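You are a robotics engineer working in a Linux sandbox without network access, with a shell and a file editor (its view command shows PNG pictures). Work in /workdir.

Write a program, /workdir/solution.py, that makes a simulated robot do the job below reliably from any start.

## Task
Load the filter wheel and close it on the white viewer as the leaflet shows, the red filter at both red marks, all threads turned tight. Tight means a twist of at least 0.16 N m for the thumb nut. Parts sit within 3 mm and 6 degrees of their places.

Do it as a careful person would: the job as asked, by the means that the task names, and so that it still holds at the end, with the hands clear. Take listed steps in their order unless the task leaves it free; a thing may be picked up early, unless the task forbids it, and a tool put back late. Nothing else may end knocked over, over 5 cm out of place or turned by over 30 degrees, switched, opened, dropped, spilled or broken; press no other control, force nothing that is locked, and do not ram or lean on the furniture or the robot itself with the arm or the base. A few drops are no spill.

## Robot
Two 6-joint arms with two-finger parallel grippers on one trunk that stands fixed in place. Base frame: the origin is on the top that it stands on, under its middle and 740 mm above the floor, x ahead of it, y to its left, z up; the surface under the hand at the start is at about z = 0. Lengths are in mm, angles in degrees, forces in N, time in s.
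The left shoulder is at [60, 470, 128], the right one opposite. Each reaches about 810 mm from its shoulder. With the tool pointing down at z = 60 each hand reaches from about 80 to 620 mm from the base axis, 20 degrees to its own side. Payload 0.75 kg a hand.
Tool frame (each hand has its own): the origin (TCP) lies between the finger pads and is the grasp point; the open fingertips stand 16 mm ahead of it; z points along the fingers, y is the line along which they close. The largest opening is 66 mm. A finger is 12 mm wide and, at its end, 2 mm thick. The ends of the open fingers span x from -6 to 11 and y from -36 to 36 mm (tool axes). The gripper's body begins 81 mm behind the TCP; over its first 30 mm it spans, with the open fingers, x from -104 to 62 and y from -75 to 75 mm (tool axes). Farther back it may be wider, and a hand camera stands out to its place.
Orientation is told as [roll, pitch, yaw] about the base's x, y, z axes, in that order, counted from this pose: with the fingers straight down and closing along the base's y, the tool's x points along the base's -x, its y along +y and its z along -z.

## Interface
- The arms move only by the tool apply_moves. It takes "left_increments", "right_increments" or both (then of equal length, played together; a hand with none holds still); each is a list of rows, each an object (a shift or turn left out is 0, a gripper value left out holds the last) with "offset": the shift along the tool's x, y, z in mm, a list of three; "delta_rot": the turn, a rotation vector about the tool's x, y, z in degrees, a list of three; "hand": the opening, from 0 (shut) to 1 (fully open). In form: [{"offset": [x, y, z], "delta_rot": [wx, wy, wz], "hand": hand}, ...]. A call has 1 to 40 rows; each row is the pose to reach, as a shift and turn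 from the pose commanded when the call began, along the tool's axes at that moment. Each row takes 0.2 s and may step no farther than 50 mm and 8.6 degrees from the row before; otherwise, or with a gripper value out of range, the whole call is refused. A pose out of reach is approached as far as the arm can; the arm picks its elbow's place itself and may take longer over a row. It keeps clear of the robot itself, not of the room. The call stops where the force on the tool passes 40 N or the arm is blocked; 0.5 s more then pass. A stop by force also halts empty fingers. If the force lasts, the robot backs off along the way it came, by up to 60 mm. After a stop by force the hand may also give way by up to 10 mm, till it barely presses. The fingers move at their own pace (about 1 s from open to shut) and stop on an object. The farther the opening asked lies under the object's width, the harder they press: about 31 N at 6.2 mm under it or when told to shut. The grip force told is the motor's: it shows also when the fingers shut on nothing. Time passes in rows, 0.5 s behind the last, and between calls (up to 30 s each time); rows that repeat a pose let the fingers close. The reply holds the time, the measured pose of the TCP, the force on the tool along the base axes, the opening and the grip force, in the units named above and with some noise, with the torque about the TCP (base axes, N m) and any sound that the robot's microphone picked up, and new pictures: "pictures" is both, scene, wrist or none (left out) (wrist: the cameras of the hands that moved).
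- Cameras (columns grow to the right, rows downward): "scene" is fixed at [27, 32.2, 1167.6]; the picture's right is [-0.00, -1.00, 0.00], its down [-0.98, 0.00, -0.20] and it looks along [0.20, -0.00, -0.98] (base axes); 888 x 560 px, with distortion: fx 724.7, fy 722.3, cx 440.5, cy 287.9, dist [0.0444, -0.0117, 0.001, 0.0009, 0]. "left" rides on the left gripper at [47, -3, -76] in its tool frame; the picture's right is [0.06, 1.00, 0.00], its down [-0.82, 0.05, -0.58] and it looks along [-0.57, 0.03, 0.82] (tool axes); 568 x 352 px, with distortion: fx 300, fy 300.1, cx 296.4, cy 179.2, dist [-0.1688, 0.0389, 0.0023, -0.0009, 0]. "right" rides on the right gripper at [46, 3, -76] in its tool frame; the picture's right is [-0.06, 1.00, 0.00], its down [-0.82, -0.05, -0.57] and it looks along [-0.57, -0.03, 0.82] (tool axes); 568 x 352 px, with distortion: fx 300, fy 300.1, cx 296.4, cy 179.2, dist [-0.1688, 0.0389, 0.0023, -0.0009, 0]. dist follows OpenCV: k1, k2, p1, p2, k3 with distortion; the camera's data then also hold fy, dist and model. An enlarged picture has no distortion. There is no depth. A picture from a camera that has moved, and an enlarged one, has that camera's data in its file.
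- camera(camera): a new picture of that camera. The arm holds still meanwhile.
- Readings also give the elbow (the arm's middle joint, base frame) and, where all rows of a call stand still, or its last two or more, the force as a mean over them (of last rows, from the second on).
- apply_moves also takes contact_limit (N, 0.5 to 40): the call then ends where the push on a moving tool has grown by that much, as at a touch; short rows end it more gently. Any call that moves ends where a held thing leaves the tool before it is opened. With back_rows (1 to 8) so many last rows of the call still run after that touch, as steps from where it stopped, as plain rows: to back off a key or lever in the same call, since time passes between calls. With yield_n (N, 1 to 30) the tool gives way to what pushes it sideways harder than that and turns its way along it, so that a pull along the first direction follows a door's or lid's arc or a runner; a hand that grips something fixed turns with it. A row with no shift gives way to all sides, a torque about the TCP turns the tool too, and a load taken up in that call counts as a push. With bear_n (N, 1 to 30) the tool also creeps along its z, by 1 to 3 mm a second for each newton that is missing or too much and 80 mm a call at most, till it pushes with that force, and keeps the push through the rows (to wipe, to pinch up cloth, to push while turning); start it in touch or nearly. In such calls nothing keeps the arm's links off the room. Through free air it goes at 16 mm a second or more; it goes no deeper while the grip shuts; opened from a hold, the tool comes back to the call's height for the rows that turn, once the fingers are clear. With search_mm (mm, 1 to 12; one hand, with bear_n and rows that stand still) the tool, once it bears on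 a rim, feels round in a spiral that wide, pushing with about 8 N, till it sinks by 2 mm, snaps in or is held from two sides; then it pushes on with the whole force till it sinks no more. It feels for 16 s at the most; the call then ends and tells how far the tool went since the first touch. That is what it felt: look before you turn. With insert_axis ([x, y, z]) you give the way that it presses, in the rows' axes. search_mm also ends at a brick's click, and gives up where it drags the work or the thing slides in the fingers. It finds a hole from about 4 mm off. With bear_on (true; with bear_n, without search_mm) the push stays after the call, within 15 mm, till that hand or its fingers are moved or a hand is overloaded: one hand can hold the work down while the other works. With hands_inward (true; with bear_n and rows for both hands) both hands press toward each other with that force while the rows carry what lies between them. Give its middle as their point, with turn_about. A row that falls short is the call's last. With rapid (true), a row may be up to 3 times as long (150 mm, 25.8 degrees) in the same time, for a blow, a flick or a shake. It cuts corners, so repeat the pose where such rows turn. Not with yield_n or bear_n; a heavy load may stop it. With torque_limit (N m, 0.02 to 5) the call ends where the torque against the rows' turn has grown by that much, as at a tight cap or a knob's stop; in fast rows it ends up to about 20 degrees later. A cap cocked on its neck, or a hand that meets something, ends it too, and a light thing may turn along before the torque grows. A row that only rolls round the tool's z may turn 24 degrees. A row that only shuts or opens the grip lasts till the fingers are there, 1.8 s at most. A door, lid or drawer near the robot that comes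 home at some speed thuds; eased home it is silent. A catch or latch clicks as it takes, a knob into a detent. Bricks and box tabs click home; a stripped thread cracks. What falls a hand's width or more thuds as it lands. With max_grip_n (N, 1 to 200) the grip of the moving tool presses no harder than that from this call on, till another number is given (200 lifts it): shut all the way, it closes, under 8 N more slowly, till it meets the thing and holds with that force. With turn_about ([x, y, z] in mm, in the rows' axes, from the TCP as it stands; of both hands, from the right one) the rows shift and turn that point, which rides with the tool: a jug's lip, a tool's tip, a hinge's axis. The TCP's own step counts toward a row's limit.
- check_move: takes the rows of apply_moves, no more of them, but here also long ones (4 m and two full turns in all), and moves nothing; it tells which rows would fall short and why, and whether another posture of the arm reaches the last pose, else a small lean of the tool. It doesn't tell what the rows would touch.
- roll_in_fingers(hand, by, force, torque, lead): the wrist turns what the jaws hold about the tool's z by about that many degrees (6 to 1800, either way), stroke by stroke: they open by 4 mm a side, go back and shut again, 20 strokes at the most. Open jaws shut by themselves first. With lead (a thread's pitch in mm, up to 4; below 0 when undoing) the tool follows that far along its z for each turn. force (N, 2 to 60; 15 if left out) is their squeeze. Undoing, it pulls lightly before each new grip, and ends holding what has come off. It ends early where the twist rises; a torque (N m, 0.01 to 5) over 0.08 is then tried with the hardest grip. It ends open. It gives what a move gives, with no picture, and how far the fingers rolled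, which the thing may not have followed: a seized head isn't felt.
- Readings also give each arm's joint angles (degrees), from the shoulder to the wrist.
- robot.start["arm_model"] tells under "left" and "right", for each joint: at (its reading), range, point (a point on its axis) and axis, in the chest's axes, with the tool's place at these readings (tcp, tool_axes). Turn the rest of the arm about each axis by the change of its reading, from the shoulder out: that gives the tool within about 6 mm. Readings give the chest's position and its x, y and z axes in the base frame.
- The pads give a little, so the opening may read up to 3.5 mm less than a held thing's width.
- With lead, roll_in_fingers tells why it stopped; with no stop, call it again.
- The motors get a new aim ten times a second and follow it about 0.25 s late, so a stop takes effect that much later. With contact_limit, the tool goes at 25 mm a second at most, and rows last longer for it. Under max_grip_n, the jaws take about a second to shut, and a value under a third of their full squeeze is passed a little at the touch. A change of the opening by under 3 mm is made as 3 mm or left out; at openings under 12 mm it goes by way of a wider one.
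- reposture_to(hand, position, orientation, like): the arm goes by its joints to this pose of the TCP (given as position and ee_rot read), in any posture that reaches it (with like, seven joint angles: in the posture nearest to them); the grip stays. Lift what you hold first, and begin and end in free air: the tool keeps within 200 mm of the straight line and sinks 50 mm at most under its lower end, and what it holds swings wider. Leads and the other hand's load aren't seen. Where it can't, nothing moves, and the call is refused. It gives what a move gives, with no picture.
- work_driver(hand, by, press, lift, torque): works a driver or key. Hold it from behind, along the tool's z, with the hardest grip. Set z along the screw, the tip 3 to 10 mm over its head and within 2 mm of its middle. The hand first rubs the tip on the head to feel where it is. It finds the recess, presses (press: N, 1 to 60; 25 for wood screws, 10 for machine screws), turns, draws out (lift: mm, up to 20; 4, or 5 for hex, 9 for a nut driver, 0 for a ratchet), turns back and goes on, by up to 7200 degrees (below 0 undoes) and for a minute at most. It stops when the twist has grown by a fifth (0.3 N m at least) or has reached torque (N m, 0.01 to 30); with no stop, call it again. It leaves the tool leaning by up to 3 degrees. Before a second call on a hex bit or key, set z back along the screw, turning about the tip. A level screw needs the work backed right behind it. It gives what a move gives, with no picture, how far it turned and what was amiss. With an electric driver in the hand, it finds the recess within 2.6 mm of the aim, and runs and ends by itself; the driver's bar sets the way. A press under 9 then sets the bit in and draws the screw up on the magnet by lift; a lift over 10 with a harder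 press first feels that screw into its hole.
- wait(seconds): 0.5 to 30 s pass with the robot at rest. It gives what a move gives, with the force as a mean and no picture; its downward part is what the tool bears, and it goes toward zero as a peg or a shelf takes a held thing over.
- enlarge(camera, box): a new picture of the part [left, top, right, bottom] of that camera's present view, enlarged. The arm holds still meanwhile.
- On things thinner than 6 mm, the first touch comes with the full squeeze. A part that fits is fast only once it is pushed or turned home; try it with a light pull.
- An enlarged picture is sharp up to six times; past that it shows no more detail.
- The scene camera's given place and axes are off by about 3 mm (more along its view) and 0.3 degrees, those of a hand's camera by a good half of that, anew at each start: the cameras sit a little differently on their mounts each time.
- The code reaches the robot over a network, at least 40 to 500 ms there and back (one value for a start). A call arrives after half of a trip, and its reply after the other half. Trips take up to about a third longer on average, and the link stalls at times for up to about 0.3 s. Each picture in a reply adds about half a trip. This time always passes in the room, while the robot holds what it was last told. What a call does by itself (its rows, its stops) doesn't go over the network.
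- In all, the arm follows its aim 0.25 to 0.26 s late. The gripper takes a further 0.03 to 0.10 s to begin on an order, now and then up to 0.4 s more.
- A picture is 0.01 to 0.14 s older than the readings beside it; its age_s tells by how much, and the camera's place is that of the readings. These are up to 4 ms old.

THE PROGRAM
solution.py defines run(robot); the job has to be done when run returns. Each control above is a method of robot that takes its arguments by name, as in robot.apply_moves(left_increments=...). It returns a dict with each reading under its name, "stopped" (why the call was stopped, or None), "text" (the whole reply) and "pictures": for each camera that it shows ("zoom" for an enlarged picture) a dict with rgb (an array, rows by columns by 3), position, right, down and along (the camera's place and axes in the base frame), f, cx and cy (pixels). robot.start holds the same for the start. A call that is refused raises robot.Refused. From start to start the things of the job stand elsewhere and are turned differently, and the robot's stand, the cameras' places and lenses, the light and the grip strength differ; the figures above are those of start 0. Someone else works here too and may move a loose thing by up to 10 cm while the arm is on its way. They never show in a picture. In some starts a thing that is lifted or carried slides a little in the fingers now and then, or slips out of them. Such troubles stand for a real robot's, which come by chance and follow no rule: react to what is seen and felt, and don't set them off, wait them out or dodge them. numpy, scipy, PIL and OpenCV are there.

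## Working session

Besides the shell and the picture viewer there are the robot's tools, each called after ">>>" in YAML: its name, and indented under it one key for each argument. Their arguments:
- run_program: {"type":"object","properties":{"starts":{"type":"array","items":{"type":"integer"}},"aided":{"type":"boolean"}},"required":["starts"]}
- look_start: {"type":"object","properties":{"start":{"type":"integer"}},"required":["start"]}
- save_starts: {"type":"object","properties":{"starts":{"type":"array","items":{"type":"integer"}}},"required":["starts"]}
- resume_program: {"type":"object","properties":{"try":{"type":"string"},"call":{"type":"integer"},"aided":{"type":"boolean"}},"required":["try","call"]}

Start 0 reads:
time_s: 0.0
left_position: [348.5, 57.9, 244.6]
left_ee_rot: [0.7, 0.5, -0.3]
left_ft_force: [0.1, -1.0, 0.0]
left_torque: [0.06, 0.01, 0.0]
left_gripper_width: 65.9
left_grip_force: 0.0
left_joint angles: [55.0, 36.8, 0.0, 31.3, 0.0, 112.7, 54.7]
left_elbow: [190.0, 284.1, 332.9]
right_position: [315.0, -158.1, 225.0]
right_ee_rot: [-0.7, 0.5, 0.3]
right_ft_force: [0.0, 0.0, -0.2]
right_torque: [-0.01, 0.02, -0.02]
right_gripper_width: 65.9
right_grip_force: 0.0
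right_joint angles: [50.8, 9.1, 0.0, 79.0, 0.0, 92.8, 50.4]
right_elbow: [126.9, -387.9, 415.0]
chest position: [0.1, 0.0, 128.0]
chest axes: [[1.0, 0.0, 0.0], [0.0, 1.0, 0.0], [0.0, 0.0, 1.0]]
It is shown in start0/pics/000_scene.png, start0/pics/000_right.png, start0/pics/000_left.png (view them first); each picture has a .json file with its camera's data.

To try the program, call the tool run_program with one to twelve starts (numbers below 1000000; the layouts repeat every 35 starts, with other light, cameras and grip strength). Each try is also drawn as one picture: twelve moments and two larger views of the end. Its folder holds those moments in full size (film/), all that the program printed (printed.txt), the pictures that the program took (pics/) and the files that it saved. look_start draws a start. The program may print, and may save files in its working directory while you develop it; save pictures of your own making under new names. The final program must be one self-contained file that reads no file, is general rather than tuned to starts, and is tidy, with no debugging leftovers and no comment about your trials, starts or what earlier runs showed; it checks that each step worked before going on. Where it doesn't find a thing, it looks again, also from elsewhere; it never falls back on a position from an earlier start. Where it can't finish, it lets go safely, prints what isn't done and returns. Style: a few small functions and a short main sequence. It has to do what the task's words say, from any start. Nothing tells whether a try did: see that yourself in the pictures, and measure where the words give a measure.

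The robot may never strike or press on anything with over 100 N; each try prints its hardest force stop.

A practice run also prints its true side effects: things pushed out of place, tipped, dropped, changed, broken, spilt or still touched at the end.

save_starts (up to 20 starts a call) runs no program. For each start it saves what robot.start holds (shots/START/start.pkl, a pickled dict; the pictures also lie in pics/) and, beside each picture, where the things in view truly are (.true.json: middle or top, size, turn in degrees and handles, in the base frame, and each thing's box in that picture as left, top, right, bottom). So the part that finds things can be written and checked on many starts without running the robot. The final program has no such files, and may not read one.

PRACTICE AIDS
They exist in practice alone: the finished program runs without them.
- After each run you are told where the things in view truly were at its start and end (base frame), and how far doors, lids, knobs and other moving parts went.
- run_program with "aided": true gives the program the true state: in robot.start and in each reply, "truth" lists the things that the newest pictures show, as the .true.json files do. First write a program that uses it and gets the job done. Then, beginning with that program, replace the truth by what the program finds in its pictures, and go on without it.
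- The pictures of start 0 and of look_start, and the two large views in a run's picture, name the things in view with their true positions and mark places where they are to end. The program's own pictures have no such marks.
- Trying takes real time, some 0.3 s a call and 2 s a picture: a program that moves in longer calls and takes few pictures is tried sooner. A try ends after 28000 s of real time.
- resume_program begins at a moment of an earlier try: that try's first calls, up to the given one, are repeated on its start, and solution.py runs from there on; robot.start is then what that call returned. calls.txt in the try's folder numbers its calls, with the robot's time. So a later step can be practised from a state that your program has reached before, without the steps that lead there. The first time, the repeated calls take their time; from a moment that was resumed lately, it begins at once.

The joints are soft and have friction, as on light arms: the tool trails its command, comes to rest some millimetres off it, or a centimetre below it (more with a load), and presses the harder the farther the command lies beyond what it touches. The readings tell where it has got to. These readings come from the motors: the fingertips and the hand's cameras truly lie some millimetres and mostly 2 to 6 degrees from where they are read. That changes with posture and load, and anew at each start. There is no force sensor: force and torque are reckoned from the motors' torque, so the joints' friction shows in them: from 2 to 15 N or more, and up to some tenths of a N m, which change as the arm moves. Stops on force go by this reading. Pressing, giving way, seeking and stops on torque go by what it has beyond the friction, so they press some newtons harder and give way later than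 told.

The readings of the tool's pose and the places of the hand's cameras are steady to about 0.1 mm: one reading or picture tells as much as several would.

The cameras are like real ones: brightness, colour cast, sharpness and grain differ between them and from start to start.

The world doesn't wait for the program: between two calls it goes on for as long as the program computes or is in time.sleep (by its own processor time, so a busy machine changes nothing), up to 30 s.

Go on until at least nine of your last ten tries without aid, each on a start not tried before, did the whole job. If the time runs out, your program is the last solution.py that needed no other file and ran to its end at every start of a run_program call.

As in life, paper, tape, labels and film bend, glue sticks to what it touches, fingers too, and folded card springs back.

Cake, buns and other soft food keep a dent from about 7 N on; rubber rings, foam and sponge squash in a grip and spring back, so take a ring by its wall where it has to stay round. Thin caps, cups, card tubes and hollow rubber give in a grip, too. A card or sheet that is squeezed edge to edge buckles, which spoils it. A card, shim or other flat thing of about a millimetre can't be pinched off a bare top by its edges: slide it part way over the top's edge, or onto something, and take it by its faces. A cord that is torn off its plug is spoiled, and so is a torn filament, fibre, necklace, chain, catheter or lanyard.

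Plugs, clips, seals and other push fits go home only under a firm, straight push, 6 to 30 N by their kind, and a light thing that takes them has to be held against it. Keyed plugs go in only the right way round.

```bash
cd /workdir; ls -laR . | head -50; cat start0/pics/*.json; nproc; free -g; python3 -c "import cv2, scipy, numpy; print(cv2.__version__, scipy.__version__, numpy.__version__)"
```

```text
.:
total 16
drwxr-xr-x  4 agent agent 4096 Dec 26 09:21 .
drwxr-xr-x 22 root  root  4096 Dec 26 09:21 ..
drwxr-xr-x  2 agent agent 4096 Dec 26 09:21 pics
drwxr-xr-x  3 agent agent 4096 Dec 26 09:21 start0

./pics:
total 8
drwxr-xr-x 2 agent agent 4096 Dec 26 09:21 .
drwxr-xr-x 4 agent agent 4096 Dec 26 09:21 ..

./start0:
total 12
drwxr-xr-x 3 agent agent 4096 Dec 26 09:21 .
drwxr-xr-x 4 agent agent 4096 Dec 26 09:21 ..
drwxr-xr-x 2 agent agent 4096 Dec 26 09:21 pics

./start0/pics:
total 1204
drwxr-xr-x 2 agent agent   4096 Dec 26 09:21 .
drwxr-xr-x 3 agent agent   4096 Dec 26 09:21 ..
-rw-r--r-- 1 agent agent    272 Jan  1  1970 000_left.json
-rw-r--r-- 1 agent agent 268636 Jan  1  1970 000_left.png
-rw-r--r-- 1 agent agent    276 Jan  1  1970 000_right.json
-rw-r--r-- 1 agent agent 274016 Jan  1  1970 000_right.png
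-rw-r--r-- 1 agent agent    268 Jan  1  1970 000_scene.json
-rw-r--r-- 1 agent agent 665814 Jan  1  1970 000_scene.png
{"position": [301.7, 55.2, 321.4], "right": [-0.0552, 0.9984, 0.0133], "down": [0.8221, 0.038, 0.5681], "along": [0.5667, 0.0422, -0.8229], "f": 300.0, "cx": 296.4, "cy": 179.2, "fy": 300.1, "dist": [-0.1688, 0.0389, 0.0023, -0.0009, 0], "model": "radial", "age_s": 0.029}{"position": [269.9, -154.8, 302.1], "right": [0.0551, 0.9984, -0.0118], "down": [0.8224, -0.0387, 0.5676], "along": [0.5662, -0.041, -0.8232], "f": 300.0, "cx": 296.4, "cy": 179.2, "fy": 300.1, "dist": [-0.1688, 0.0389, 0.0023, -0.0009, 0], "model": "radial", "age_s": 0.024}{"position": [27.0, 32.2, 1167.6], "right": [-0.0024, -1.0, 0.0], "down": [-0.9799, 0.0023, -0.1997], "along": [0.1997, -0.0005, -0.9799], "f": 724.7, "cx": 440.5, "cy": 287.9, "fy": 722.3, "dist": [0.0444, -0.0117, 0.001, 0.0009, 0], "model": "radial", "age_s": 0.08}2
               total        used        free      shared  buff/cache   available
Mem:               3           0           3           0           0           3
Swap:              0           0           0
4.12.0 1.16.1 2.3.5
```

View /workdir/start0/pics/000_scene.png

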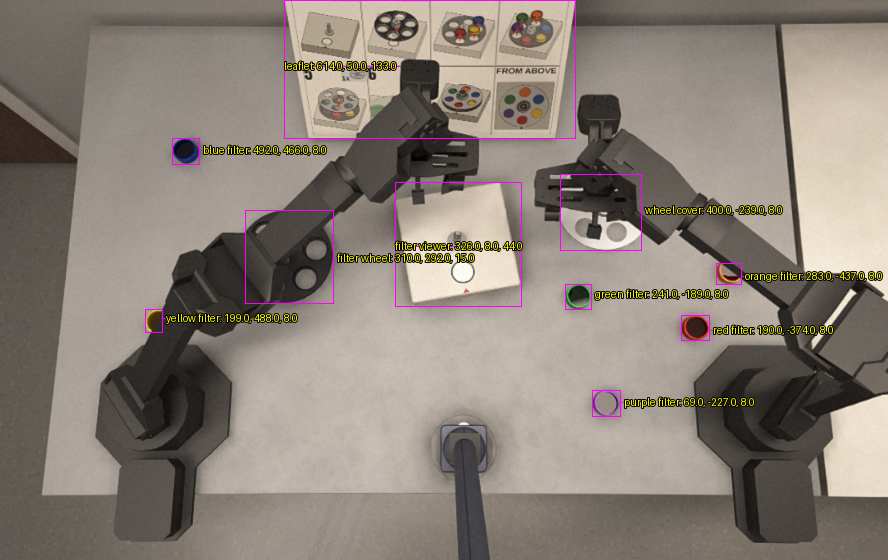

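View /workdir/start0/pics/000_right.png

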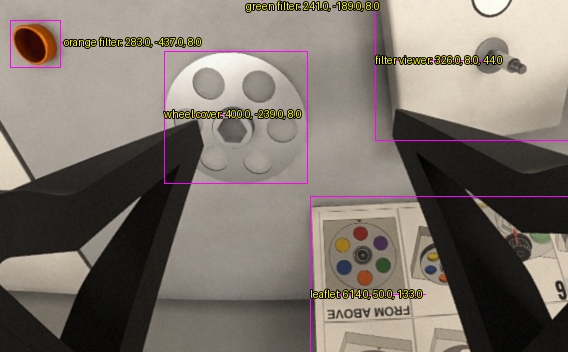

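View /workdir/start0/pics/000_left.png

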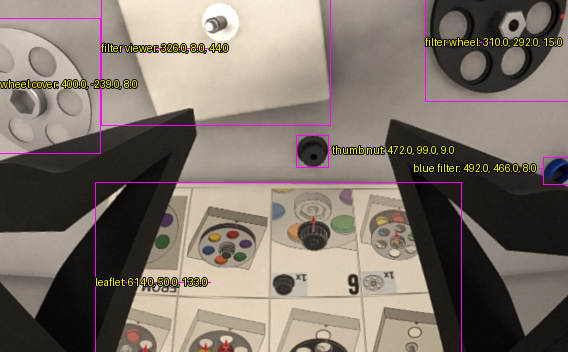

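>>> save_starts:
  starts: [0,1,2,3,4,5,6,7,8,9,10,11,12,13,14,15,16,17,18,19]

```text
shots/0: start.pkl, pics/000_scene.true.json, pics/000_right.true.json, pics/000_left.true.json
shots/1: start.pkl, pics/000_scene.true.json, pics/000_right.true.json, pics/000_left.true.json
shots/2: start.pkl, pics/000_scene.true.json, pics/000_right.true.json, pics/000_left.true.json
shots/3: start.pkl, pics/000_scene.true.json, pics/000_right.true.json, pics/000_left.true.json
shots/4: start.pkl, pics/000_scene.true.json, pics/000_right.true.json, pics/000_left.true.json
shots/5: start.pkl, pics/000_scene.true.json, pics/000_right.true.json, pics/000_left.true.json
shots/6: start.pkl, pics/000_scene.true.json, pics/000_right.true.json, pics/000_left.true.json
shots/7: start.pkl, pics/000_scene.true.json, pics/000_right.true.json, pics/000_left.true.json
shots/8: start.pkl, pics/000_scene.true.json, pics/000_right.true.json, pics/000_left.true.json
shots/9: start.pkl, pics/000_scene.true.json, pics/000_right.true.json, pics/000_left.true.json
shots/10: start.pkl, pics/000_scene.true.json, pics/000_right.true.json, pics/000_left.true.json
shots/11: start.pkl, pics/000_scene.true.json, pics/000_right.true.json, pics/000_left.true.json
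shots/12: start.pkl, pics/000_scene.true.json, pics/000_right.true.json, pics/000_left.true.json
shots/13: start.pkl, pics/000_scene.true.json, pics/000_right.true.json, pics/000_left.true.json
shots/14: start.pkl, pics/000_scene.true.json, pics/000_right.true.json, pics/000_left.true.json
shots/15: start.pkl, pics/000_scene.true.json, pics/000_right.true.json, pics/000_left.true.json
shots/16: start.pkl, pics/000_scene.true.json, pics/000_right.true.json, pics/000_left.true.json
shots/17: start.pkl, pics/000_scene.true.json, pics/000_right.true.json, pics/000_left.true.json
shots/18: start.pkl, pics/000_scene.true.json, pics/000_right.true.json, pics/000_left.true.json
shots/19: start.pkl, pics/000_scene.true.json, pics/000_right.true.json, pics/000_left.true.json
```

```bash
cd /workdir; ls shots/0 shots/0/pics; cat shots/0/pics/000_scene.true.json; echo; cat shots/0/pics/000_left.true.json; python3 -c "
import pickle
d=pickle.load(open('shots/0/start.pkl','rb'))
for k,v in d.items():
    if k!='pictures': print(k, v)
    else:
        for c,p in v.items(): print(c,{a:(b if a!='rgb' else b.shape) for a,b in p.items()})
"
```

```text
shots/0:
pics
start.pkl

shots/0/pics:
000_left.json
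000_left.png
000_left.true.json
000_right.json
000_right.png
000_right.true.json
000_scene.json
000_scene.png
000_scene.true.json
{"time_s": 0.0, "things": [{"name": "filter viewer", "centre": [326.0, 8.0, 44.0], "size": [176.0, 176.0, 88.0], "yaw": -80.0, "tilt": 0, "foot_top_z": [0.0, 88.0], "box": [395, 182, 521, 306]}, {"name": "filter wheel", "centre": [310.0, 292.0, 15.0], "size": [154.0, 156.0, 30.0], "yaw": -167.0, "tilt": 0, "foot_top_z": [0.0, 30.0], "box": [245, 210, 333, 303]}, {"name": "red filter", "centre": [190.0, -374.0, 8.0], "size": [40.0, 40.0, 15.0], "yaw": 99.0, "tilt": 0, "foot_top_z": [0.0, 15.0], "box": [681, 315, 709, 340]}, {"name": "yellow filter", "centre": [199.0, 488.0, 8.0], "size": [40.0, 40.0, 15.0], "yaw": 144.0, "tilt": 0, "foot_top_z": [0.0, 15.0], "box": [145, 309, 162, 332]}, {"name": "blue filter", "centre": [492.0, 466.0, 8.0], "size": [40.0, 40.0, 15.0], "yaw": 153.0, "tilt": 0, "foot_top_z": [0.0, 15.0], "box": [172, 138, 199, 164]}, {"name": "orange filter", "centre": [283.0, -437.0, 8.0], "size": [40.0, 40.0, 15.0], "yaw": 3.0, "tilt": 0, "foot_top_z": [0.0, 15.0], "box": [716, 263, 741, 284]}, {"name": "green filter", "centre": [241.0, -189.0, 8.0], "size": [40.0, 40.0, 15.0], "yaw": -147.0, "tilt": 0, "foot_top_z": [0.0, 15.0], "box": [565, 284, 591, 309]}, {"name": "purple filter", "centre": [69.0, -227.0, 8.0], "size": [40.0, 40.0, 15.0], "yaw": 26.0, "tilt": 0, "foot_top_z": [0.0, 15.0], "box": [592, 390, 620, 416]}, {"name": "wheel cover", "centre": [400.0, -239.0, 8.0], "size": [154.0, 156.0, 16.0], "yaw": -68.0, "tilt": 0, "foot_top_z": [0.0, 16.0], "box": [560, 174, 641, 250]}, {"name": "thumb nut", "centre": [472.0, 99.0, 9.0], "size": [38.0, 38.0, 18.0], "yaw": 164.0, "tilt": 0, "foot_top_z": [0.0, 18.0]}, {"name":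 "leaflet", "centre": [614.0, 50.0, 133.0], "size": [420.0, 193.0, 265.0], "yaw": -90.0, "tilt": 0, "foot_top_z": [0.0, 265.0], "box": [284, 0, 575, 138]}]}
{"time_s": 0.0, "things": [{"name": "filter viewer", "centre": [326.0, 8.0, 44.0], "size": [176.0, 176.0, 88.0], "yaw": -80.0, "tilt": 0, "foot_top_z": [0.0, 88.0], "box": [101, -26, 330, 125]}, {"name": "filter wheel", "centre": [310.0, 292.0, 15.0], "size": [154.0, 156.0, 30.0], "yaw": -167.0, "tilt": 0, "foot_top_z": [0.0, 30.0], "box": [425, -20, 575, 101]}, {"name": "red filter", "centre": [190.0, -374.0, 8.0], "size": [40.0, 40.0, 15.0], "yaw": 99.0, "tilt": 0, "foot_top_z": [0.0, 15.0]}, {"name": "yellow filter", "centre": [199.0, 488.0, 8.0], "size": [40.0, 40.0, 15.0], "yaw": 144.0, "tilt": 0, "foot_top_z": [0.0, 15.0]}, {"name": "blue filter", "centre": [492.0, 466.0, 8.0], "size": [40.0, 40.0, 15.0], "yaw": 153.0, "tilt": 0, "foot_top_z": [0.0, 15.0], "box": [543, 157, 573, 184]}, {"name": "orange filter", "centre": [283.0, -437.0, 8.0], "size": [40.0, 40.0, 15.0], "yaw": 3.0, "tilt": 0, "foot_top_z": [0.0, 15.0]}, {"name": "green filter", "centre": [241.0, -189.0, 8.0], "size": [40.0, 40.0, 15.0], "yaw": -147.0, "tilt": 0, "foot_top_z": [0.0, 15.0]}, {"name": "purple filter", "centre": [69.0, -227.0, 8.0], "size": [40.0, 40.0, 15.0], "yaw": 26.0, "tilt": 0, "foot_top_z": [0.0, 15.0]}, {"name": "wheel cover", "centre": [400.0, -239.0, 8.0], "size": [154.0, 156.0, 16.0], "yaw": -68.0, "tilt": 0, "foot_top_z": [0.0, 16.0], "box": [-9, 18, 100, 153]}, {"name": "thumb nut", "centre": [472.0, 99.0, 9.0], "size": [38.0, 38.0, 18.0], "yaw": 164.0, "tilt": 0, "foot_top_z": [0.0, 18.0], "box": [296, 135, 328, 167]}, {"name": "leaflet", "centre": [614.0, 50.0, 133.0], "size": [420.0, 193.0, 265.0], "yaw": -90.0, "tilt":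 0, "foot_top_z": [0.0, 265.0], "box": [95, 182, 461, 379]}]}stopped None
text time_s: 0.0
left_position: [348.5, 57.9, 244.6]
left_ee_rot: [0.7, 0.5, -0.3]
left_ft_force: [0.1, -1.0, 0.0]
left_torque: [0.06, 0.01, 0.0]
left_gripper_width: 65.9
left_grip_force: 0.0
left_joint angles: [55.0, 36.8, 0.0, 31.3, 0.0, 112.7, 54.7]
left_elbow: [190.0, 284.1, 332.9]
right_position: [315.0, -158.1, 225.0]
right_ee_rot: [-0.7, 0.5, 0.3]
right_ft_force: [0.0, 0.0, -0.2]
right_torque: [-0.01, 0.02, -0.02]
right_gripper_width: 65.9
right_grip_force: 0.0
right_joint angles: [50.8, 9.1, 0.0, 79.0, 0.0, 92.8, 50.4]
right_elbow: [126.9, -387.9, 415.0]
chest position: [0.1, 0.0, 128.0]
chest axes: [[1.0, 0.0, 0.0], [0.0, 1.0, 0.0], [0.0, 0.0, 1.0]]
time_s 0.0
left_position [348.5, 57.9, 244.6]
left_ee_rot [0.7, 0.5, -0.3]
left_ft_force [0.1, -1.0, 0.0]
left_torque [0.06, 0.01, 0.0]
left_gripper_width 65.9
left_grip_force 0.0
left_joint angles [55.0, 36.8, 0.0, 31.3, 0.0, 112.7, 54.7]
left_elbow [190.0, 284.1, 332.9]
right_position [315.0, -158.1, 225.0]
right_ee_rot [-0.7, 0.5, 0.3]
right_ft_force [0.0, 0.0, -0.2]
right_torque [-0.01, 0.02, -0.02]
right_gripper_width 65.9
right_grip_force 0.0
right_joint angles [50.8, 9.1, 0.0, 79.0, 0.0, 92.8, 50.4]
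right_elbow [126.9, -387.9, 415.0]
chest position [0.1, 0.0, 128.0]
chest axes [[1.0, 0.0, 0.0], [0.0, 1.0, 0.0], [0.0, 0.0, 1.0]]
scene {'position': array([  27. ,   32.2, 1167.6]), 'right': array([-0.0024, -1.    ,  0.    ]), 'down': array([-0.9799,  0.0023, -0.1997]), 'along': array([ 1.997e-01, -5.000e-04, -9.799e-01]), 'f': 724.7, 'cx': 440.5, 'cy': 287.9, 'fy': 722.3, 'dist': array([ 0.0444, -0.0117,  0.001 ,  0.0009,  0.    ]), 'model': 'radial', 'age_s': 0.08, 'rgb': (560, 888, 3)}
right {'position': array([ 269.9, -154.8,  302.1]), 'right': array([ 0.0551,  0.9984, -0.0118]), 'down': array([ 0.8224, -0.0387,  0.5676]), 'along': array([ 0.5662, -0.041 , -0.8232]), 'f': 300.0, 'cx': 296.4, 'cy': 179.2, 'fy': 300.1, 'dist': array([-0.1688,  0.0389,  0.0023, -0.0009,  0.    ]), 'model': 'radial', 'age_s': 0.024, 'rgb': (352, 568, 3)}
left {'position': array([301.7,  55.2, 321.4]), 'right': array([-0.0552,  0.9984,  0.0133]), 'down': array([0.8221, 0.038 , 0.5681]), 'along': array([ 0.5667,  0.0422, -0.8229]), 'f': 300.0, 'cx': 296.4, 'cy': 179.2, 'fy': 300.1, 'dist': array([-0.1688,  0.0389,  0.0023, -0.0009,  0.    ]), 'model': 'radial', 'age_s': 0.029, 'rgb': (352, 568, 3)}
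arm_model {'left': {'at': [55.0, 36.81, 0.0, 31.31, 0.04, 112.74, 54.72], 'range': [[-175.0, 175.0], [-104.0, 70.0], [0.0, 0.0], [2.0, 178.0], [-175.0, 175.0], [-105.0, 126.0], [-175.0, 175.0]], 'point': [[60.0, 470.0, -48.0], [60.0, 470.0, 0.0], [60.0, 470.0, 0.0], [190.4, 283.7, 204.5], [296.9, 131.6, 279.0], [350.1, 55.6, 316.3], [349.2, 56.9, 211.6]], 'axis': [[0.0, 0.0, -1.0], [0.8192, 0.5735, 0.0], [0.0, 0.0, 0.0], [0.8192, 0.5735, 0.0], [-0.5322, 0.7602, -0.3726], [0.8193, 0.5733, -0.0006], [0.0091, -0.0119, 0.9999]], 'slides': [False, False, False, False, False, False, False], 'tcp': [348.4, 58.0, 116.6], 'tool_axes': [[-1.0, 0.0044, 0.0084], [0.0045, 0.9999, 0.0119], [-0.0083, 0.0119, -0.9999]]}, 'right': {'at': [50.75, 9.07, 0.0, 79.04, -0.01, 92.78, 50.44], 'range': [[-175.0, 175.0], [-104.0, 70.0], [0.0, 0.0], [2.0, 178.0], [-175.0, 175.0], [-105.0, 126.0], [-175.0, 175.0]], 'point': [[60.0, -470.0, -48.0], [60.0, -470.0, 0.0], [60.0, -470.0, 0.0], [127.1, -387.8, 286.9], [253.6, -233.0, 293.5], [316.9, -155.6, 296.8], [315.8, -156.9, 192.0]], 'axis': [[0.0, 0.0, 1.0], [-0.7744, 0.6327, 0.0], [0.0, 0.0, 0.0], [-0.7744, 0.6327, 0.0], [0.6324, 0.774, 0.0329], [-0.7744, 0.6327, -0.0002], [-0.0097, -0.0123, -0.9999]], 'slides': [False, False, False, False, False, False, False], 'tcp': [315.0, -158.1, 97.0], 'tool_axes': [[-0.9999, -0.0046, 0.009], [-0.0047, 0.9999, -0.0122], [-0.0089, -0.0122, -0.9999]]}}
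```

>>> save_starts:
  starts: [20,21,22,23,24,25,26,27,28,29,30,31,32,33,34]

```text
shots/20: start.pkl, pics/000_scene.true.json, pics/000_right.true.json, pics/000_left.true.json
shots/21: start.pkl, pics/000_scene.true.json, pics/000_right.true.json, pics/000_left.true.json
shots/22: start.pkl, pics/000_scene.true.json, pics/000_right.true.json, pics/000_left.true.json
shots/23: start.pkl, pics/000_scene.true.json, pics/000_right.true.json, pics/000_left.true.json
shots/24: start.pkl, pics/000_scene.true.json, pics/000_right.true.json, pics/000_left.true.json
shots/25: start.pkl, pics/000_scene.true.json, pics/000_right.true.json, pics/000_left.true.json
shots/26: start.pkl, pics/000_scene.true.json, pics/000_right.true.json, pics/000_left.true.json
shots/27: start.pkl, pics/000_scene.true.json, pics/000_right.true.json, pics/000_left.true.json
shots/28: start.pkl, pics/000_scene.true.json, pics/000_right.true.json, pics/000_left.true.json
shots/29: start.pkl, pics/000_scene.true.json, pics/000_right.true.json, pics/000_left.true.json
shots/30: start.pkl, pics/000_scene.true.json, pics/000_right.true.json, pics/000_left.true.json
shots/31: start.pkl, pics/000_scene.true.json, pics/000_right.true.json, pics/000_left.true.json
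shots/32: start.pkl, pics/000_scene.true.json, pics/000_right.true.json, pics/000_left.true.json
shots/33: start.pkl, pics/000_scene.true.json, pics/000_right.true.json, pics/000_left.true.json
shots/34: start.pkl, pics/000_scene.true.json, pics/000_right.true.json, pics/000_left.true.json
```

```bash
cd /workdir; mkdir -p tmp; python3 -c "
import cv2, numpy as np, json
for g in range(3):
    ims=[cv2.imread(f'shots/{i}/pics/000_scene.png') for i in range(g*6,g*6+6)]
    M=np.vstack([np.hstack(ims[i*2:i*2+2]) for i in range(3)])
    cv2.imwrite(f'tmp/m{g}.png',M)
for i in range(35):
    t=json.load(open(f'shots/{i}/pics/000_scene.true.json'))
    print(i,' | '.join('%s %d,%d,%d'%(x['name'].replace(' filter','').replace('filter ','').replace('wheel cover','cover')[:7],x['centre'][0],x['centre'][1],x['yaw']) for x in t['things']))
"
```

```text
0 viewer 326,8,-80 | wheel 310,292,-167 | red 190,-374,99 | yellow 199,488,144 | blue 492,466,153 | orange 283,-437,3 | green 241,-189,-147 | purple 69,-227,26 | cover 400,-239,-68 | thumb n 472,99,164 | leaflet 614,50,-90
1 viewer 377,-48,121 | wheel 356,240,-110 | red 226,-416,-169 | yellow 120,249,-6 | blue 399,461,18 | orange 380,-481,12 | green 57,-80,-169 | purple 172,-287,2 | cover 383,-324,-85 | thumb n 224,-213,164 | leaflet 614,-50,-90
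2 viewer 332,2,-82 | wheel 302,215,164 | red 428,-476,-153 | yellow 164,342,-151 | blue 258,376,83 | orange 590,-326,143 | green 189,-126,79 | purple 157,-220,-132 | cover 398,-256,160 | leaflet 614,0,-90
3 viewer 287,33,-171 | wheel 360,278,74 | red 168,-357,127 | yellow 249,418,-95 | blue 366,427,155 | orange 364,-367,-129 | green 152,-119,-77 | purple 66,-216,27 | cover 363,-189,72 | thumb n 428,79,77 | leaflet 604,42,-88
4 viewer 285,24,-87 | wheel 329,223,94 | red 42,-285,142 | yellow 16,139,-111 | blue 97,297,-5 | orange 394,-424,-45 | green 234,-187,24 | purple 237,-289,-96 | cover 359,-215,91 | thumb n 430,49,-93 | leaflet 564,0,-90
5 viewer 276,-7,-7 | wheel 241,248,124 | red 108,-338,-107 | yellow 209,429,156 | blue 475,307,-99 | orange 343,-448,-42 | green 120,-173,112 | purple 23,-112,-59 | cover 313,-249,-153 | thumb n 405,244,-2 | leaflet 564,0,-90
6 viewer 345,-46,-78 | wheel 296,240,-169 | red 172,-337,153 | yellow 397,463,127 | blue 484,369,15 | orange 265,-352,99 | green 140,-125,-111 | purple 191,-230,-103 | cover 435,-279,18 | thumb n 235,106,85 | leaflet 589,90,-92
7 viewer 367,44,-89 | wheel 335,231,-90 | red 189,-381,44 | yellow 225,392,-159 | blue 334,408,124 | orange 266,-388,46 | green 186,8,-7 | purple 173,-272,-138 | cover 362,-202,-115 | thumb n 468,188,-60 | leaflet 610,59,-90
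8 viewer 319,-42,81 | wheel 319,205,-76 | red 173,-375,87 | blue 294,415,-2 | orange 366,-457,-48 | green 135,-199,105 | purple 166,-302,-83 | cover 365,-268,28 | thumb n 155,147,62 | leaflet 584,66,-91
9 viewer 252,45,160 | wheel 222,312,-61 | red 104,-273,-2 | yellow 248,472,1 | blue 472,411,168 | orange 240,-286,-67 | green 332,-136,120 | purple 260,-195,-61 | cover 457,-330,178 | thumb n 447,92,-145 | leaflet 610,34,-90
10 viewer 378,31,-178 | wheel 331,243,-17 | red 181,-311,-70 | yellow 303,387,63 | blue 410,463,-100 | orange 230,-382,125 | green 194,-100,-56 | purple 250,-213,95 | cover 409,-205,-75 | thumb n 137,211,14 | leaflet 614,50,-90
11 viewer 307,-29,-103 | wheel 386,197,166 | red 230,-461,61 | yellow 156,204,-85 | blue 180,371,-114 | orange 323,-476,4 | green 316,-179,127 | purple 70,-212,-30 | cover 394,-320,-175 | thumb n 464,-178,144 | leaflet 614,-50,-90
12 viewer 375,38,-84 | wheel 239,294,-55 | red 179,-388,28 | yellow 216,462,60 | blue 328,448,-104 | orange 428,-412,28 | green 140,28,-145 | purple 208,-84,46 | cover 391,-204,175 | thumb n 417,305,-133 | leaflet 614,51,-90
13 viewer 343,29,10 | wheel 248,236,81 | red 193,-385,-118 | yellow 420,327,-99 | blue 393,499,-69 | orange 462,-330,-105 | green 102,42,120 | purple 140,-166,45 | cover 325,-201,-87 | thumb n 183,74,126 | leaflet 614,50,-90
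14 viewer 299,-8,69 | wheel 284,261,174 | red 256,-554,-47 | yellow 100,317,-11 | blue 265,457,99 | orange 411,-464,92 | green 275,-176,123 | purple 168,-223,0 | cover 399,-273,-2 | thumb n 564,258,-9 | leaflet 614,-50,-90
15 viewer 355,3,-117 | wheel 337,274,168 | red 226,-423,44 | yellow 199,488,-75 | blue 528,498,-104 | orange 236,-357,-82 | green 169,-173,140 | purple 172,-260,-176 | cover 377,-280,-176 | thumb n 95,211,-136 | leaflet 614,0,-90
16 viewer 328,82,-85 | wheel 225,301,-76 | red 307,-364,-80 | yellow 209,468,-114 | blue 496,427,62 | orange 493,-362,65 | green 205,-86,-114 | purple 215,-307,145 | cover 364,-139,88 | thumb n 479,307,154 | leaflet 615,13,-90
17 viewer 308,49,-109 | wheel 231,300,103 | red 158,-308,-42 | yellow 212,552,170 | blue 324,463,20 | orange 402,-393,-97 | green 124,-164,56 | purple 225,-291,2 | cover 388,-223,-147 | thumb n 419,257,18 | leaflet 614,50,-90
18 viewer 321,19,6 | wheel 353,293,-67 | red 222,-427,128 | yellow 200,349,156 | blue 197,434,-13 | orange 452,-395,155 | green 155,-35,-42 | purple 209,-157,15 | cover 358,-206,122 | thumb n 520,348,142 | leaflet 585,11,-92
19 viewer 290,50,-90 | wheel 250,258,89 | red 312,-298,72 | yellow 258,483,-11 | blue 404,485,-10 | orange 451,-412,-94 | green 130,-104,31 | purple 236,-299,-10 | cover 287,-158,-76 | thumb n 370,386,39 | leaflet 528,56,-93
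20 viewer 387,59,-91 | wheel 308,330,-105 | red 173,-356,-27 | yellow 316,555,55 | blue 406,481,93 | orange 431,-419,-166 | green 149,-78,63 | purple 263,-139,87 | cover 401,-209,167 | thumb n 144,62,-110 | leaflet 614,50,-90
21 viewer 337,-27,170 | wheel 314,198,-17 | red 238,-502,63 | yellow 172,210,-6 | blue 286,438,135 | orange 408,-488,95 | green 123,-122,139 | purple 172,-311,14 | cover 376,-342,-50 | thumb n 475,197,108 | leaflet 614,-50,-90
22 viewer 373,11,-111 | wheel 361,223,-94 | red 284,-385,-162 | yellow 118,348,84 | blue 393,465,166 | orange 403,-507,-164 | green 122,-176,-102 | purple 188,-114,167 | cover 470,-320,14 | thumb n 498,381,-127 | leaflet 610,59,-88
23 viewer 310,22,-178 | wheel 344,268,-63 | red 169,-332,-136 | yellow 380,424,122 | blue 251,512,-74 | orange 448,-367,85 | green 101,-8,84 | purple 178,-121,143 | cover 377,-199,-89 | thumb n 168,162,-75 | leaflet 604,113,-86
24 viewer 324,-59,41 | wheel 353,206,-175 | red 310,-299,13 | yellow 277,334,90 | blue 217,453,-87 | orange 347,-406,-13 | green 93,-172,-60 | purple 240,-236,141 | cover 475,-321,178 | thumb n 418,361,-119 | leaflet 590,32,-91
25 viewer 269,36,-12 | wheel 246,262,-174 | red 393,-388,-99 | yellow 251,405,-44 | blue 371,517,-99 | orange 312,-373,-57 | green 180,-124,113 | purple 150,-346,7 | cover 383,-197,-101 | thumb n 415,224,16 | leaflet 615,70,-90
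26 viewer 348,22,-80 | wheel 257,267,-71 | red 322,-423,49 | yellow 324,427,55 | blue 504,396,-119 | orange 525,-415,-35 | green 166,-46,95 | purple 113,-322,160 | cover 384,-229,-111 | thumb n 488,262,156 | leaflet 607,-29,-88
27 viewer 321,77,-87 | wheel 226,296,117 | red 277,-424,32 | yellow 278,518,55 | blue 410,533,49 | orange 512,-404,163 | green 136,-148,100 | purple 253,-348,114 | cover 329,-142,-12 | thumb n 478,356,-86 | leaflet 552,100,-86
28 viewer 338,4,-113 | wheel 407,234,14 | red 210,-521,49 | yellow 221,301,-69 | blue 421,443,33 | orange 300,-512,-28 | green 161,-66,-101 | purple 219,-340,-26 | cover 437,-349,-134 | thumb n 353,382,112 | leaflet 614,0,-90
29 viewer 402,35,-92 | wheel 156,279,107 | red 179,-345,-107 | yellow 349,325,-127 | blue 487,422,97 | orange 339,-373,80 | green 178,30,109 | purple 122,-90,-176 | cover 378,-202,9 | thumb n 248,49,165 | leaflet 614,50,-90
30 viewer 352,-19,81 | wheel 383,199,-81 | red 247,-430,-142 | yellow 240,276,-104 | blue 319,392,-161 | orange 453,-477,-128 | green 256,-169,-157 | purple 162,-243,18 | cover 381,-311,-96 | thumb n 233,340,-11 | leaflet 589,-84,-90
31 viewer 284,51,7 | wheel 307,247,-91 | red 193,-347,94 | yellow 13,207,-158 | blue 169,325,99 | orange 261,-406,174 | green 117,-103,-14 | purple 127,-232,-167 | cover 297,-174,-6 | thumb n 422,400,145 | leaflet 539,-12,-89
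32 viewer 326,-43,120 | wheel 375,194,162 | red 241,-457,21 | yellow 130,213,-36 | blue 343,444,5 | orange 454,-490,-38 | green 161,-183,16 | purple 148,-263,-149 | cover 338,-323,-92 | thumb n 97,37,9 | leaflet 601,-103,-89
33 viewer 373,-9,89 | wheel 271,224,-86 | red 273,-466,-19 | yellow 136,342,43 | blue 474,273,-166 | orange 539,-437,-38 | green 155,-169,-8 | purple 234,-330,-125 | cover 404,-212,176 | thumb n 466,145,-15 | leaflet 614,-50,-90
34 viewer 351,-35,102 | wheel 343,186,-165 | red 260,-479,79 | yellow 109,292,-29 | blue 185,271,175 | orange 324,-486,13 | green 140,-70,145 | purple 256,-362,-142 | cover 394,-305,-103 | thumb n 211,172,-101
```

View /workdir/tmp/m0.png

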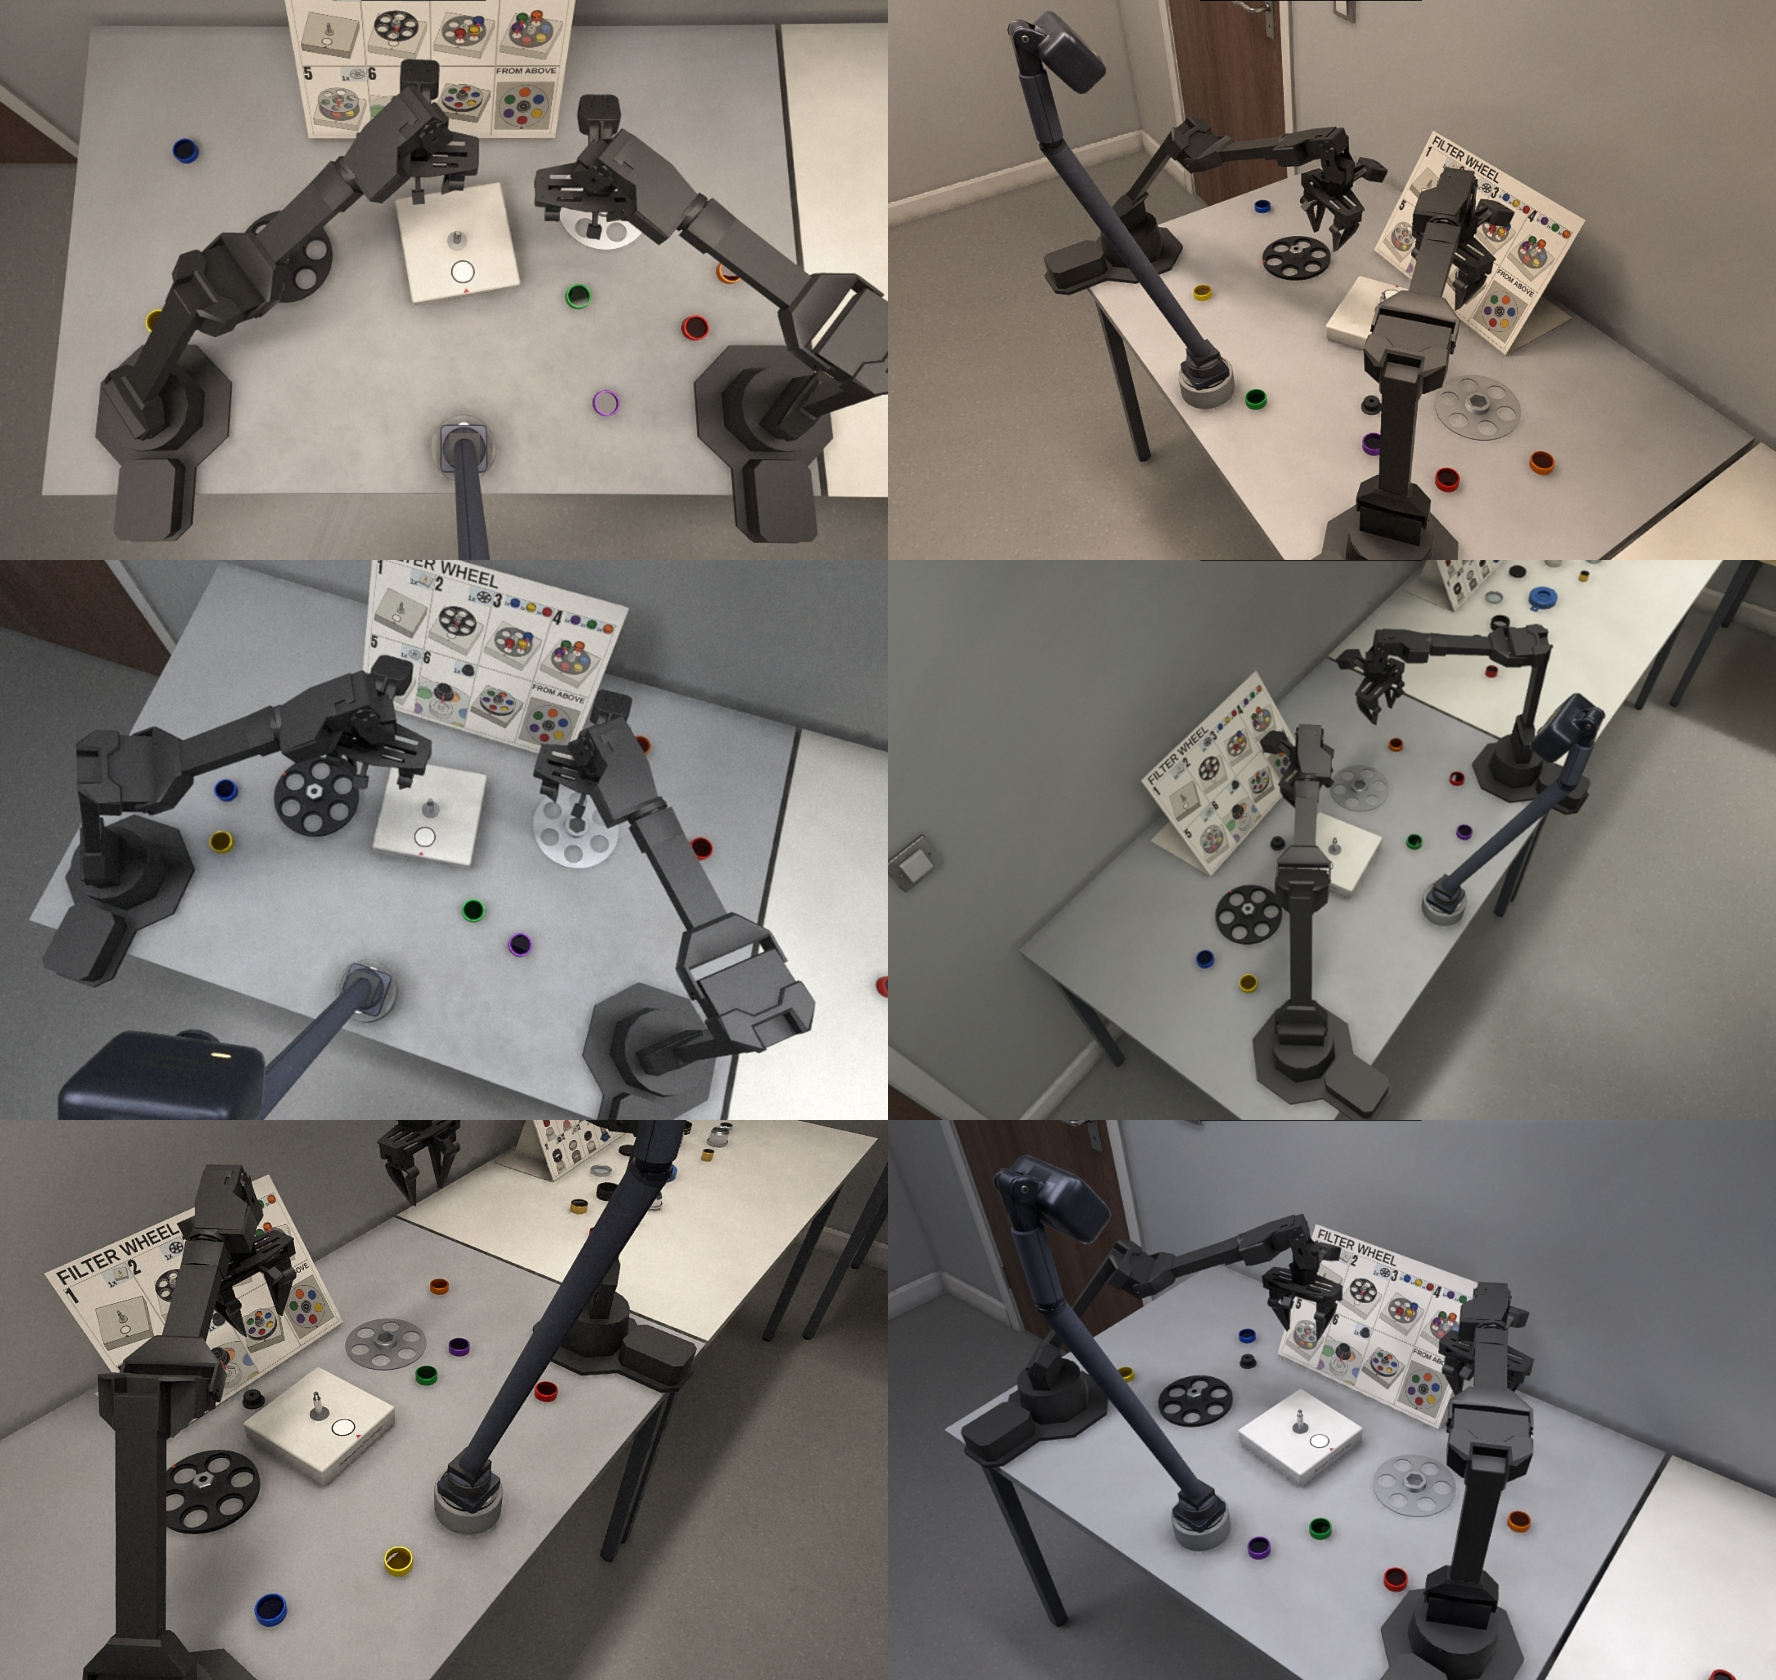

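```bash
cd /workdir; cat > solution.py <<'EOF'
import numpy as np, cv2
from scipy.spatial.transform import Rotation as Rot
R0=np.diag([-1.,1,-1])
def rot(e): return Rot.from_euler('xyz',e,degrees=True).as_matrix()@R0
def run(robot):
    s=robot.start
    print([t for t in s.get('truth',[])])
    # pull both hands back
    rows=[{"offset":[15*i,12*i,-5*i]} for i in range(1,11)]
    rowsr=[{"offset":[12*i,-10*i,-5*i]} for i in range(1,11)]
    r=robot.apply_moves(left_increments=rows,right_increments=rowsr,pictures='both')
    print(r['text'])
    print(r.keys())
    p=r['pictures']['scene']
    th=[t for t in r['truth'] if t['name']=='leaflet']
    print(r['truth'])
    for name in ['leaflet','filter viewer','filter wheel','wheel cover','thumb nut','red filter']:
        for t in r['truth']:
            if t['name']==name:
                c=np.array(t['centre'])-p['position']
                u=p['f']*(c@p['right'])/(c@p['along'])+p['cx']; v=p['f']*(c@p['down'])/(c@p['along'])+p['cy']
                h=p['f']/(c@p['along'])*max(t['size'])*0.65
                box=[int(max(0,u-h)),int(max(0,v-h)),int(min(888,u+h)),int(min(560,v+h))]
                z=robot.enlarge(camera='scene',box=box)
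                print(name,box,z['text'],{k:(v if k!='rgb' else v.shape) for k,v in z['pictures']['zoom'].items()})
                break
EOF
```

```text
(no output)
```

>>> run_program:
  starts: [2]
  aided: true

```text
start 2: the program ran to its end; ended at 4 s after 6 calls; force stops 0; side effects: none; picture: runs/003_start2/film.png
truly, at the start (base frame, mm): filter viewer middle [332.0, 2.0, 44.0], turned -82.0 degrees; filter wheel middle [302.0, 215.0, 15.0], turned 164.0 degrees; red filter middle [428.0, -476.0, 8.0], turned -153.0 degrees; yellow filter middle [164.0, 342.0, 8.0], turned -151.0 degrees; blue filter middle [258.0, 376.0, 8.0], turned 83.0 degrees; orange filter middle [590.0, -326.0, 8.0], turned 143.0 degrees; green filter middle [189.0, -126.0, 8.0], turned 79.0 degrees; purple filter middle [157.0, -220.0, 8.0], turned -132.0 degrees; wheel cover middle [398.0, -256.0, 8.0], turned 160.0 degrees; leaflet middle [614.0, 0.0, 133.0], turned -90.0 degrees
truly, at the end (base frame, mm): filter viewer middle [332.0, 2.0, 44.0], turned -82.0 degrees; filter wheel middle [302.0, 215.0, 15.0], turned 164.0 degrees; red filter middle [428.0, -476.0, 8.0], turned -153.0 degrees; yellow filter middle [164.0, 342.0, 8.0], turned -151.0 degrees; blue filter middle [258.0, 376.0, 8.0], turned 83.0 degrees; orange filter middle [590.0, -326.0, 8.0], turned 143.0 degrees; green filter middle [189.0, -126.0, 8.0], turned 79.0 degrees; purple filter middle [157.0, -220.0, 8.0], turned -132.0 degrees; wheel cover middle [398.0, -256.0, 8.0], turned 160.0 degrees; thumb nut middle [444.0, 239.0, 9.0], turned -173.0 degrees
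e filter', 'centre': [258.0, 376.0, 8.0], 'size': [40.0, 40.0, 15.0], 'yaw': 83.0, 'tilt': 0, 'foot_top_z': [0.0, 15.0]}, {'name': 'orange filter', 'centre': [590.0, -326.0, 8.0], 'size': [40.0, 40.0, 15.0], 'yaw': 143.0, 'tilt': 0, 'foot_top_z': [0.0, 15.0]}, {'name': 'green filter', 'centre': [189.0, -126.0, 8.0], 'size': [40.0, 40.0, 15.0], 'yaw': 79.0, 'tilt': 0, 'foot_top_z': [0.0, 15.0]}, {'name': 'purple filter', 'centre': [157.0, -220.0, 8.0], 'size': [40.0, 40.0, 15.0], 'yaw': -132.0, 'tilt': 0, 'foot_top_z': [0.0, 15.0]}, {'name': 'wheel cover', 'centre': [398.0, -256.0, 8.0], 'size': [154.0, 156.0, 16.0], 'yaw': 160.0, 'tilt': 0, 'foot_top_z': [0.0, 16.0]}, {'name': 'thumb nut', 'centre': [444.0, 239.0, 9.0], 'size': [38.0, 38.0, 18.0], 'yaw': -173.0, 'tilt': 0, 'foot_top_z': [0.0, 18.0]}]
filter viewer [367, 181, 496, 310] 4.34 times; it has an f, cx and cy of its own {'position': array([ -31.3, -133.4, 1099.1]), 'right': array([ 0.3132, -0.9497,  0.    ]), 'down': array([-0.9111, -0.3005, -0.2822]), 'along': array([ 0.268 ,  0.0884, -0.9594]), 'f': 2739.9, 'cx': 483.0, 'cy': 465.7, 'age_s': 0.071, 'rgb': (562, 888, 3)}
filter wheel [262, 177, 372, 287] 5.10 times; it has an f, cx and cy of its own {'position': array([ -31.3, -133.4, 1099.1]), 'right': array([ 0.3132, -0.9497,  0.    ]), 'down': array([-0.9111, -0.3005, -0.2822]), 'along': array([ 0.268 ,  0.0884, -0.9594]), 'f': 3216.4, 'cx': 1072.4, 'cy': 566.6, 'age_s': 0.071, 'rgb': (562, 888, 3)}
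wheel cover [522, 206, 633, 318] 5.01 times; it has an f, cx and cy of its own {'position': array([ -31.3, -133.4, 1099.1]), 'right': array([ 0.3132, -0.9497,  0.    ]), 'down': array([-0.9111, -0.3005, -0.2822]), 'along': array([ 0.268 ,  0.0884, -0.9594]), 'f': 3158.1, 'cx': -239.4, 'cy': 410.9, 'age_s': 0.104, 'rgb': (562, 888, 3)}
thumb nut [320, 150, 346, 176] 15.66 times; it has an f, cx and cy of its own {'position': array([ -31.3, -133.4, 1099.1]), 'right': array([ 0.3132, -0.9497,  0.    ]), 'down': array([-0.9111, -0.3005, -0.2822]), 'along': array([ 0.268 ,  0.0884, -0.9594]), 'f': 9876.0, 'cx': 2124.1, 'cy': 2239.1, 'age_s': 0.083, 'rgb': (562, 888, 3)}
red filter [685, 269, 714, 298] 15.66 times; it has an f, cx and cy of its own {'position': array([ -31.3, -133.4, 1099.1]), 'right': array([ 0.3132, -0.9497,  0.    ]), 'down': array([-0.9111, -0.3005, -0.2822]), 'along': array([ 0.268 ,  0.0884, -0.9594]), 'f': 9876.0, 'cx': -3578.9, 'cy': 351.3, 'age_s': 0.073, 'rgb': (562, 888, 3)}
```

```bash
cd /workdir; ls -R runs/003_start2; cat runs/003_start2/calls.txt; head -c 3000 runs/003_start2/printed.txt | tail -c 1800
```

```text
runs/003_start2:
calls.txt
film
film.png
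pics
printed.txt
solution.py

runs/003_start2/film:
00_0s.png
01_0s.png
02_0s.png
03_3s.png
04_3s.png
05_3s.png
06_3s.png
07_3s.png
08_3s.png
09_4s.png
10_4s.png
11_4s.png

runs/003_start2/pics:
000_left.json
000_left.png
000_right.json
000_right.png
000_scene.json
000_scene.png
001_left.json
001_left.png
001_right.json
001_right.png
001_scene.json
001_scene.png
002_zoom.json
002_zoom.png
003_zoom.json
003_zoom.png
004_zoom.json
004_zoom.png
005_zoom.json
005_zoom.png
006_zoom.json
006_zoom.png
1 2.6 s apply_moves
2 2.9 s enlarge
3 3.1 s enlarge
4 3.3 s enlarge
5 3.5 s enlarge
6 3.7 s enlarge
160.0, 'tilt': 0, 'foot_top_z': [0.0, 16.0]}, {'name': 'leaflet', 'centre': [614.0, 0.0, 133.0], 'size': [420.0, 193.0, 265.0], 'yaw': -90.0, 'tilt': 0, 'foot_top_z': [0.0, 265.0]}]
time_s: 2.6
left_position: [133.3, 178.5, 327.0]
left_ee_rot: [0.6, 0.1, -0.3]
left_ft_force: [1.8, -5.1, 2.9]
left_torque: [-0.15, 0.01, -0.04]
left_gripper_width: 65.9
left_grip_force: 0.0
left_joint angles: [75.9, -7.9, 0.0, 79.7, 0.0, 108.8, 75.5]
left_elbow: [63.9, 453.0, 433.1]
right_position: [233.4, -323.3, 277.4]
right_ee_rot: [-0.1, 0.3, 0.3]
right_ft_force: [2.8, 2.7, 3.6]
right_torque: [0.12, -0.18, -0.05]
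right_gripper_width: 65.9
right_grip_force: 0.1
right_joint angles: [40.1, -24.0, 0.0, 104.2, 0.2, 100.1, 39.7]
right_elbow: [8.0, -513.1, 426.0]
left joints allow a turn about the tool's z of: [250.0, -100.0]
right joints allow a turn about the tool's z of: [130.0, -210.0]
chest position: [-0.1, 0.0, 128.1]
chest axes: [[1.0, 0.0, 0.0], [0.0, 1.0, 0.0], [0.0, 0.0, 1.0]]
dict_keys(['stopped', 'text', 'time_s', 'left_position', 'left_ee_rot', 'left_ft_force', 'left_torque', 'left_gripper_width', 'left_grip_force', 'left_joint angles', 'left_elbow', 'right_position', 'right_ee_rot', 'right_ft_force', 'right_torque', 'right_gripper_width', 'right_grip_force', 'right_joint angles', 'right_elbow', "left joints allow a turn about the tool's z of", "right joints allow a turn about the tool's z of", 'chest position', 'chest axes', 'truth', 'pictures'])
[{'name': 'filter viewer', 'centre': [332.0, 2.0, 44.0], 'size': [176.0, 176.0, 88.0], 'yaw': -82.0, 'tilt': 0, 'foot_top_z': [0.0, 88.0]}, {'name': 'filter wheel', 'centre': [302.0, 215.0, 15.0], 'size': [154.0, 156.0, 30.0], 'yaw': 164.0, 'tilt': 0, 'foot_top_z': [0.0, 30.0]}, {'name': 'red filter', 'centre': [428.0, -476.0, 8.0], 'siz
```

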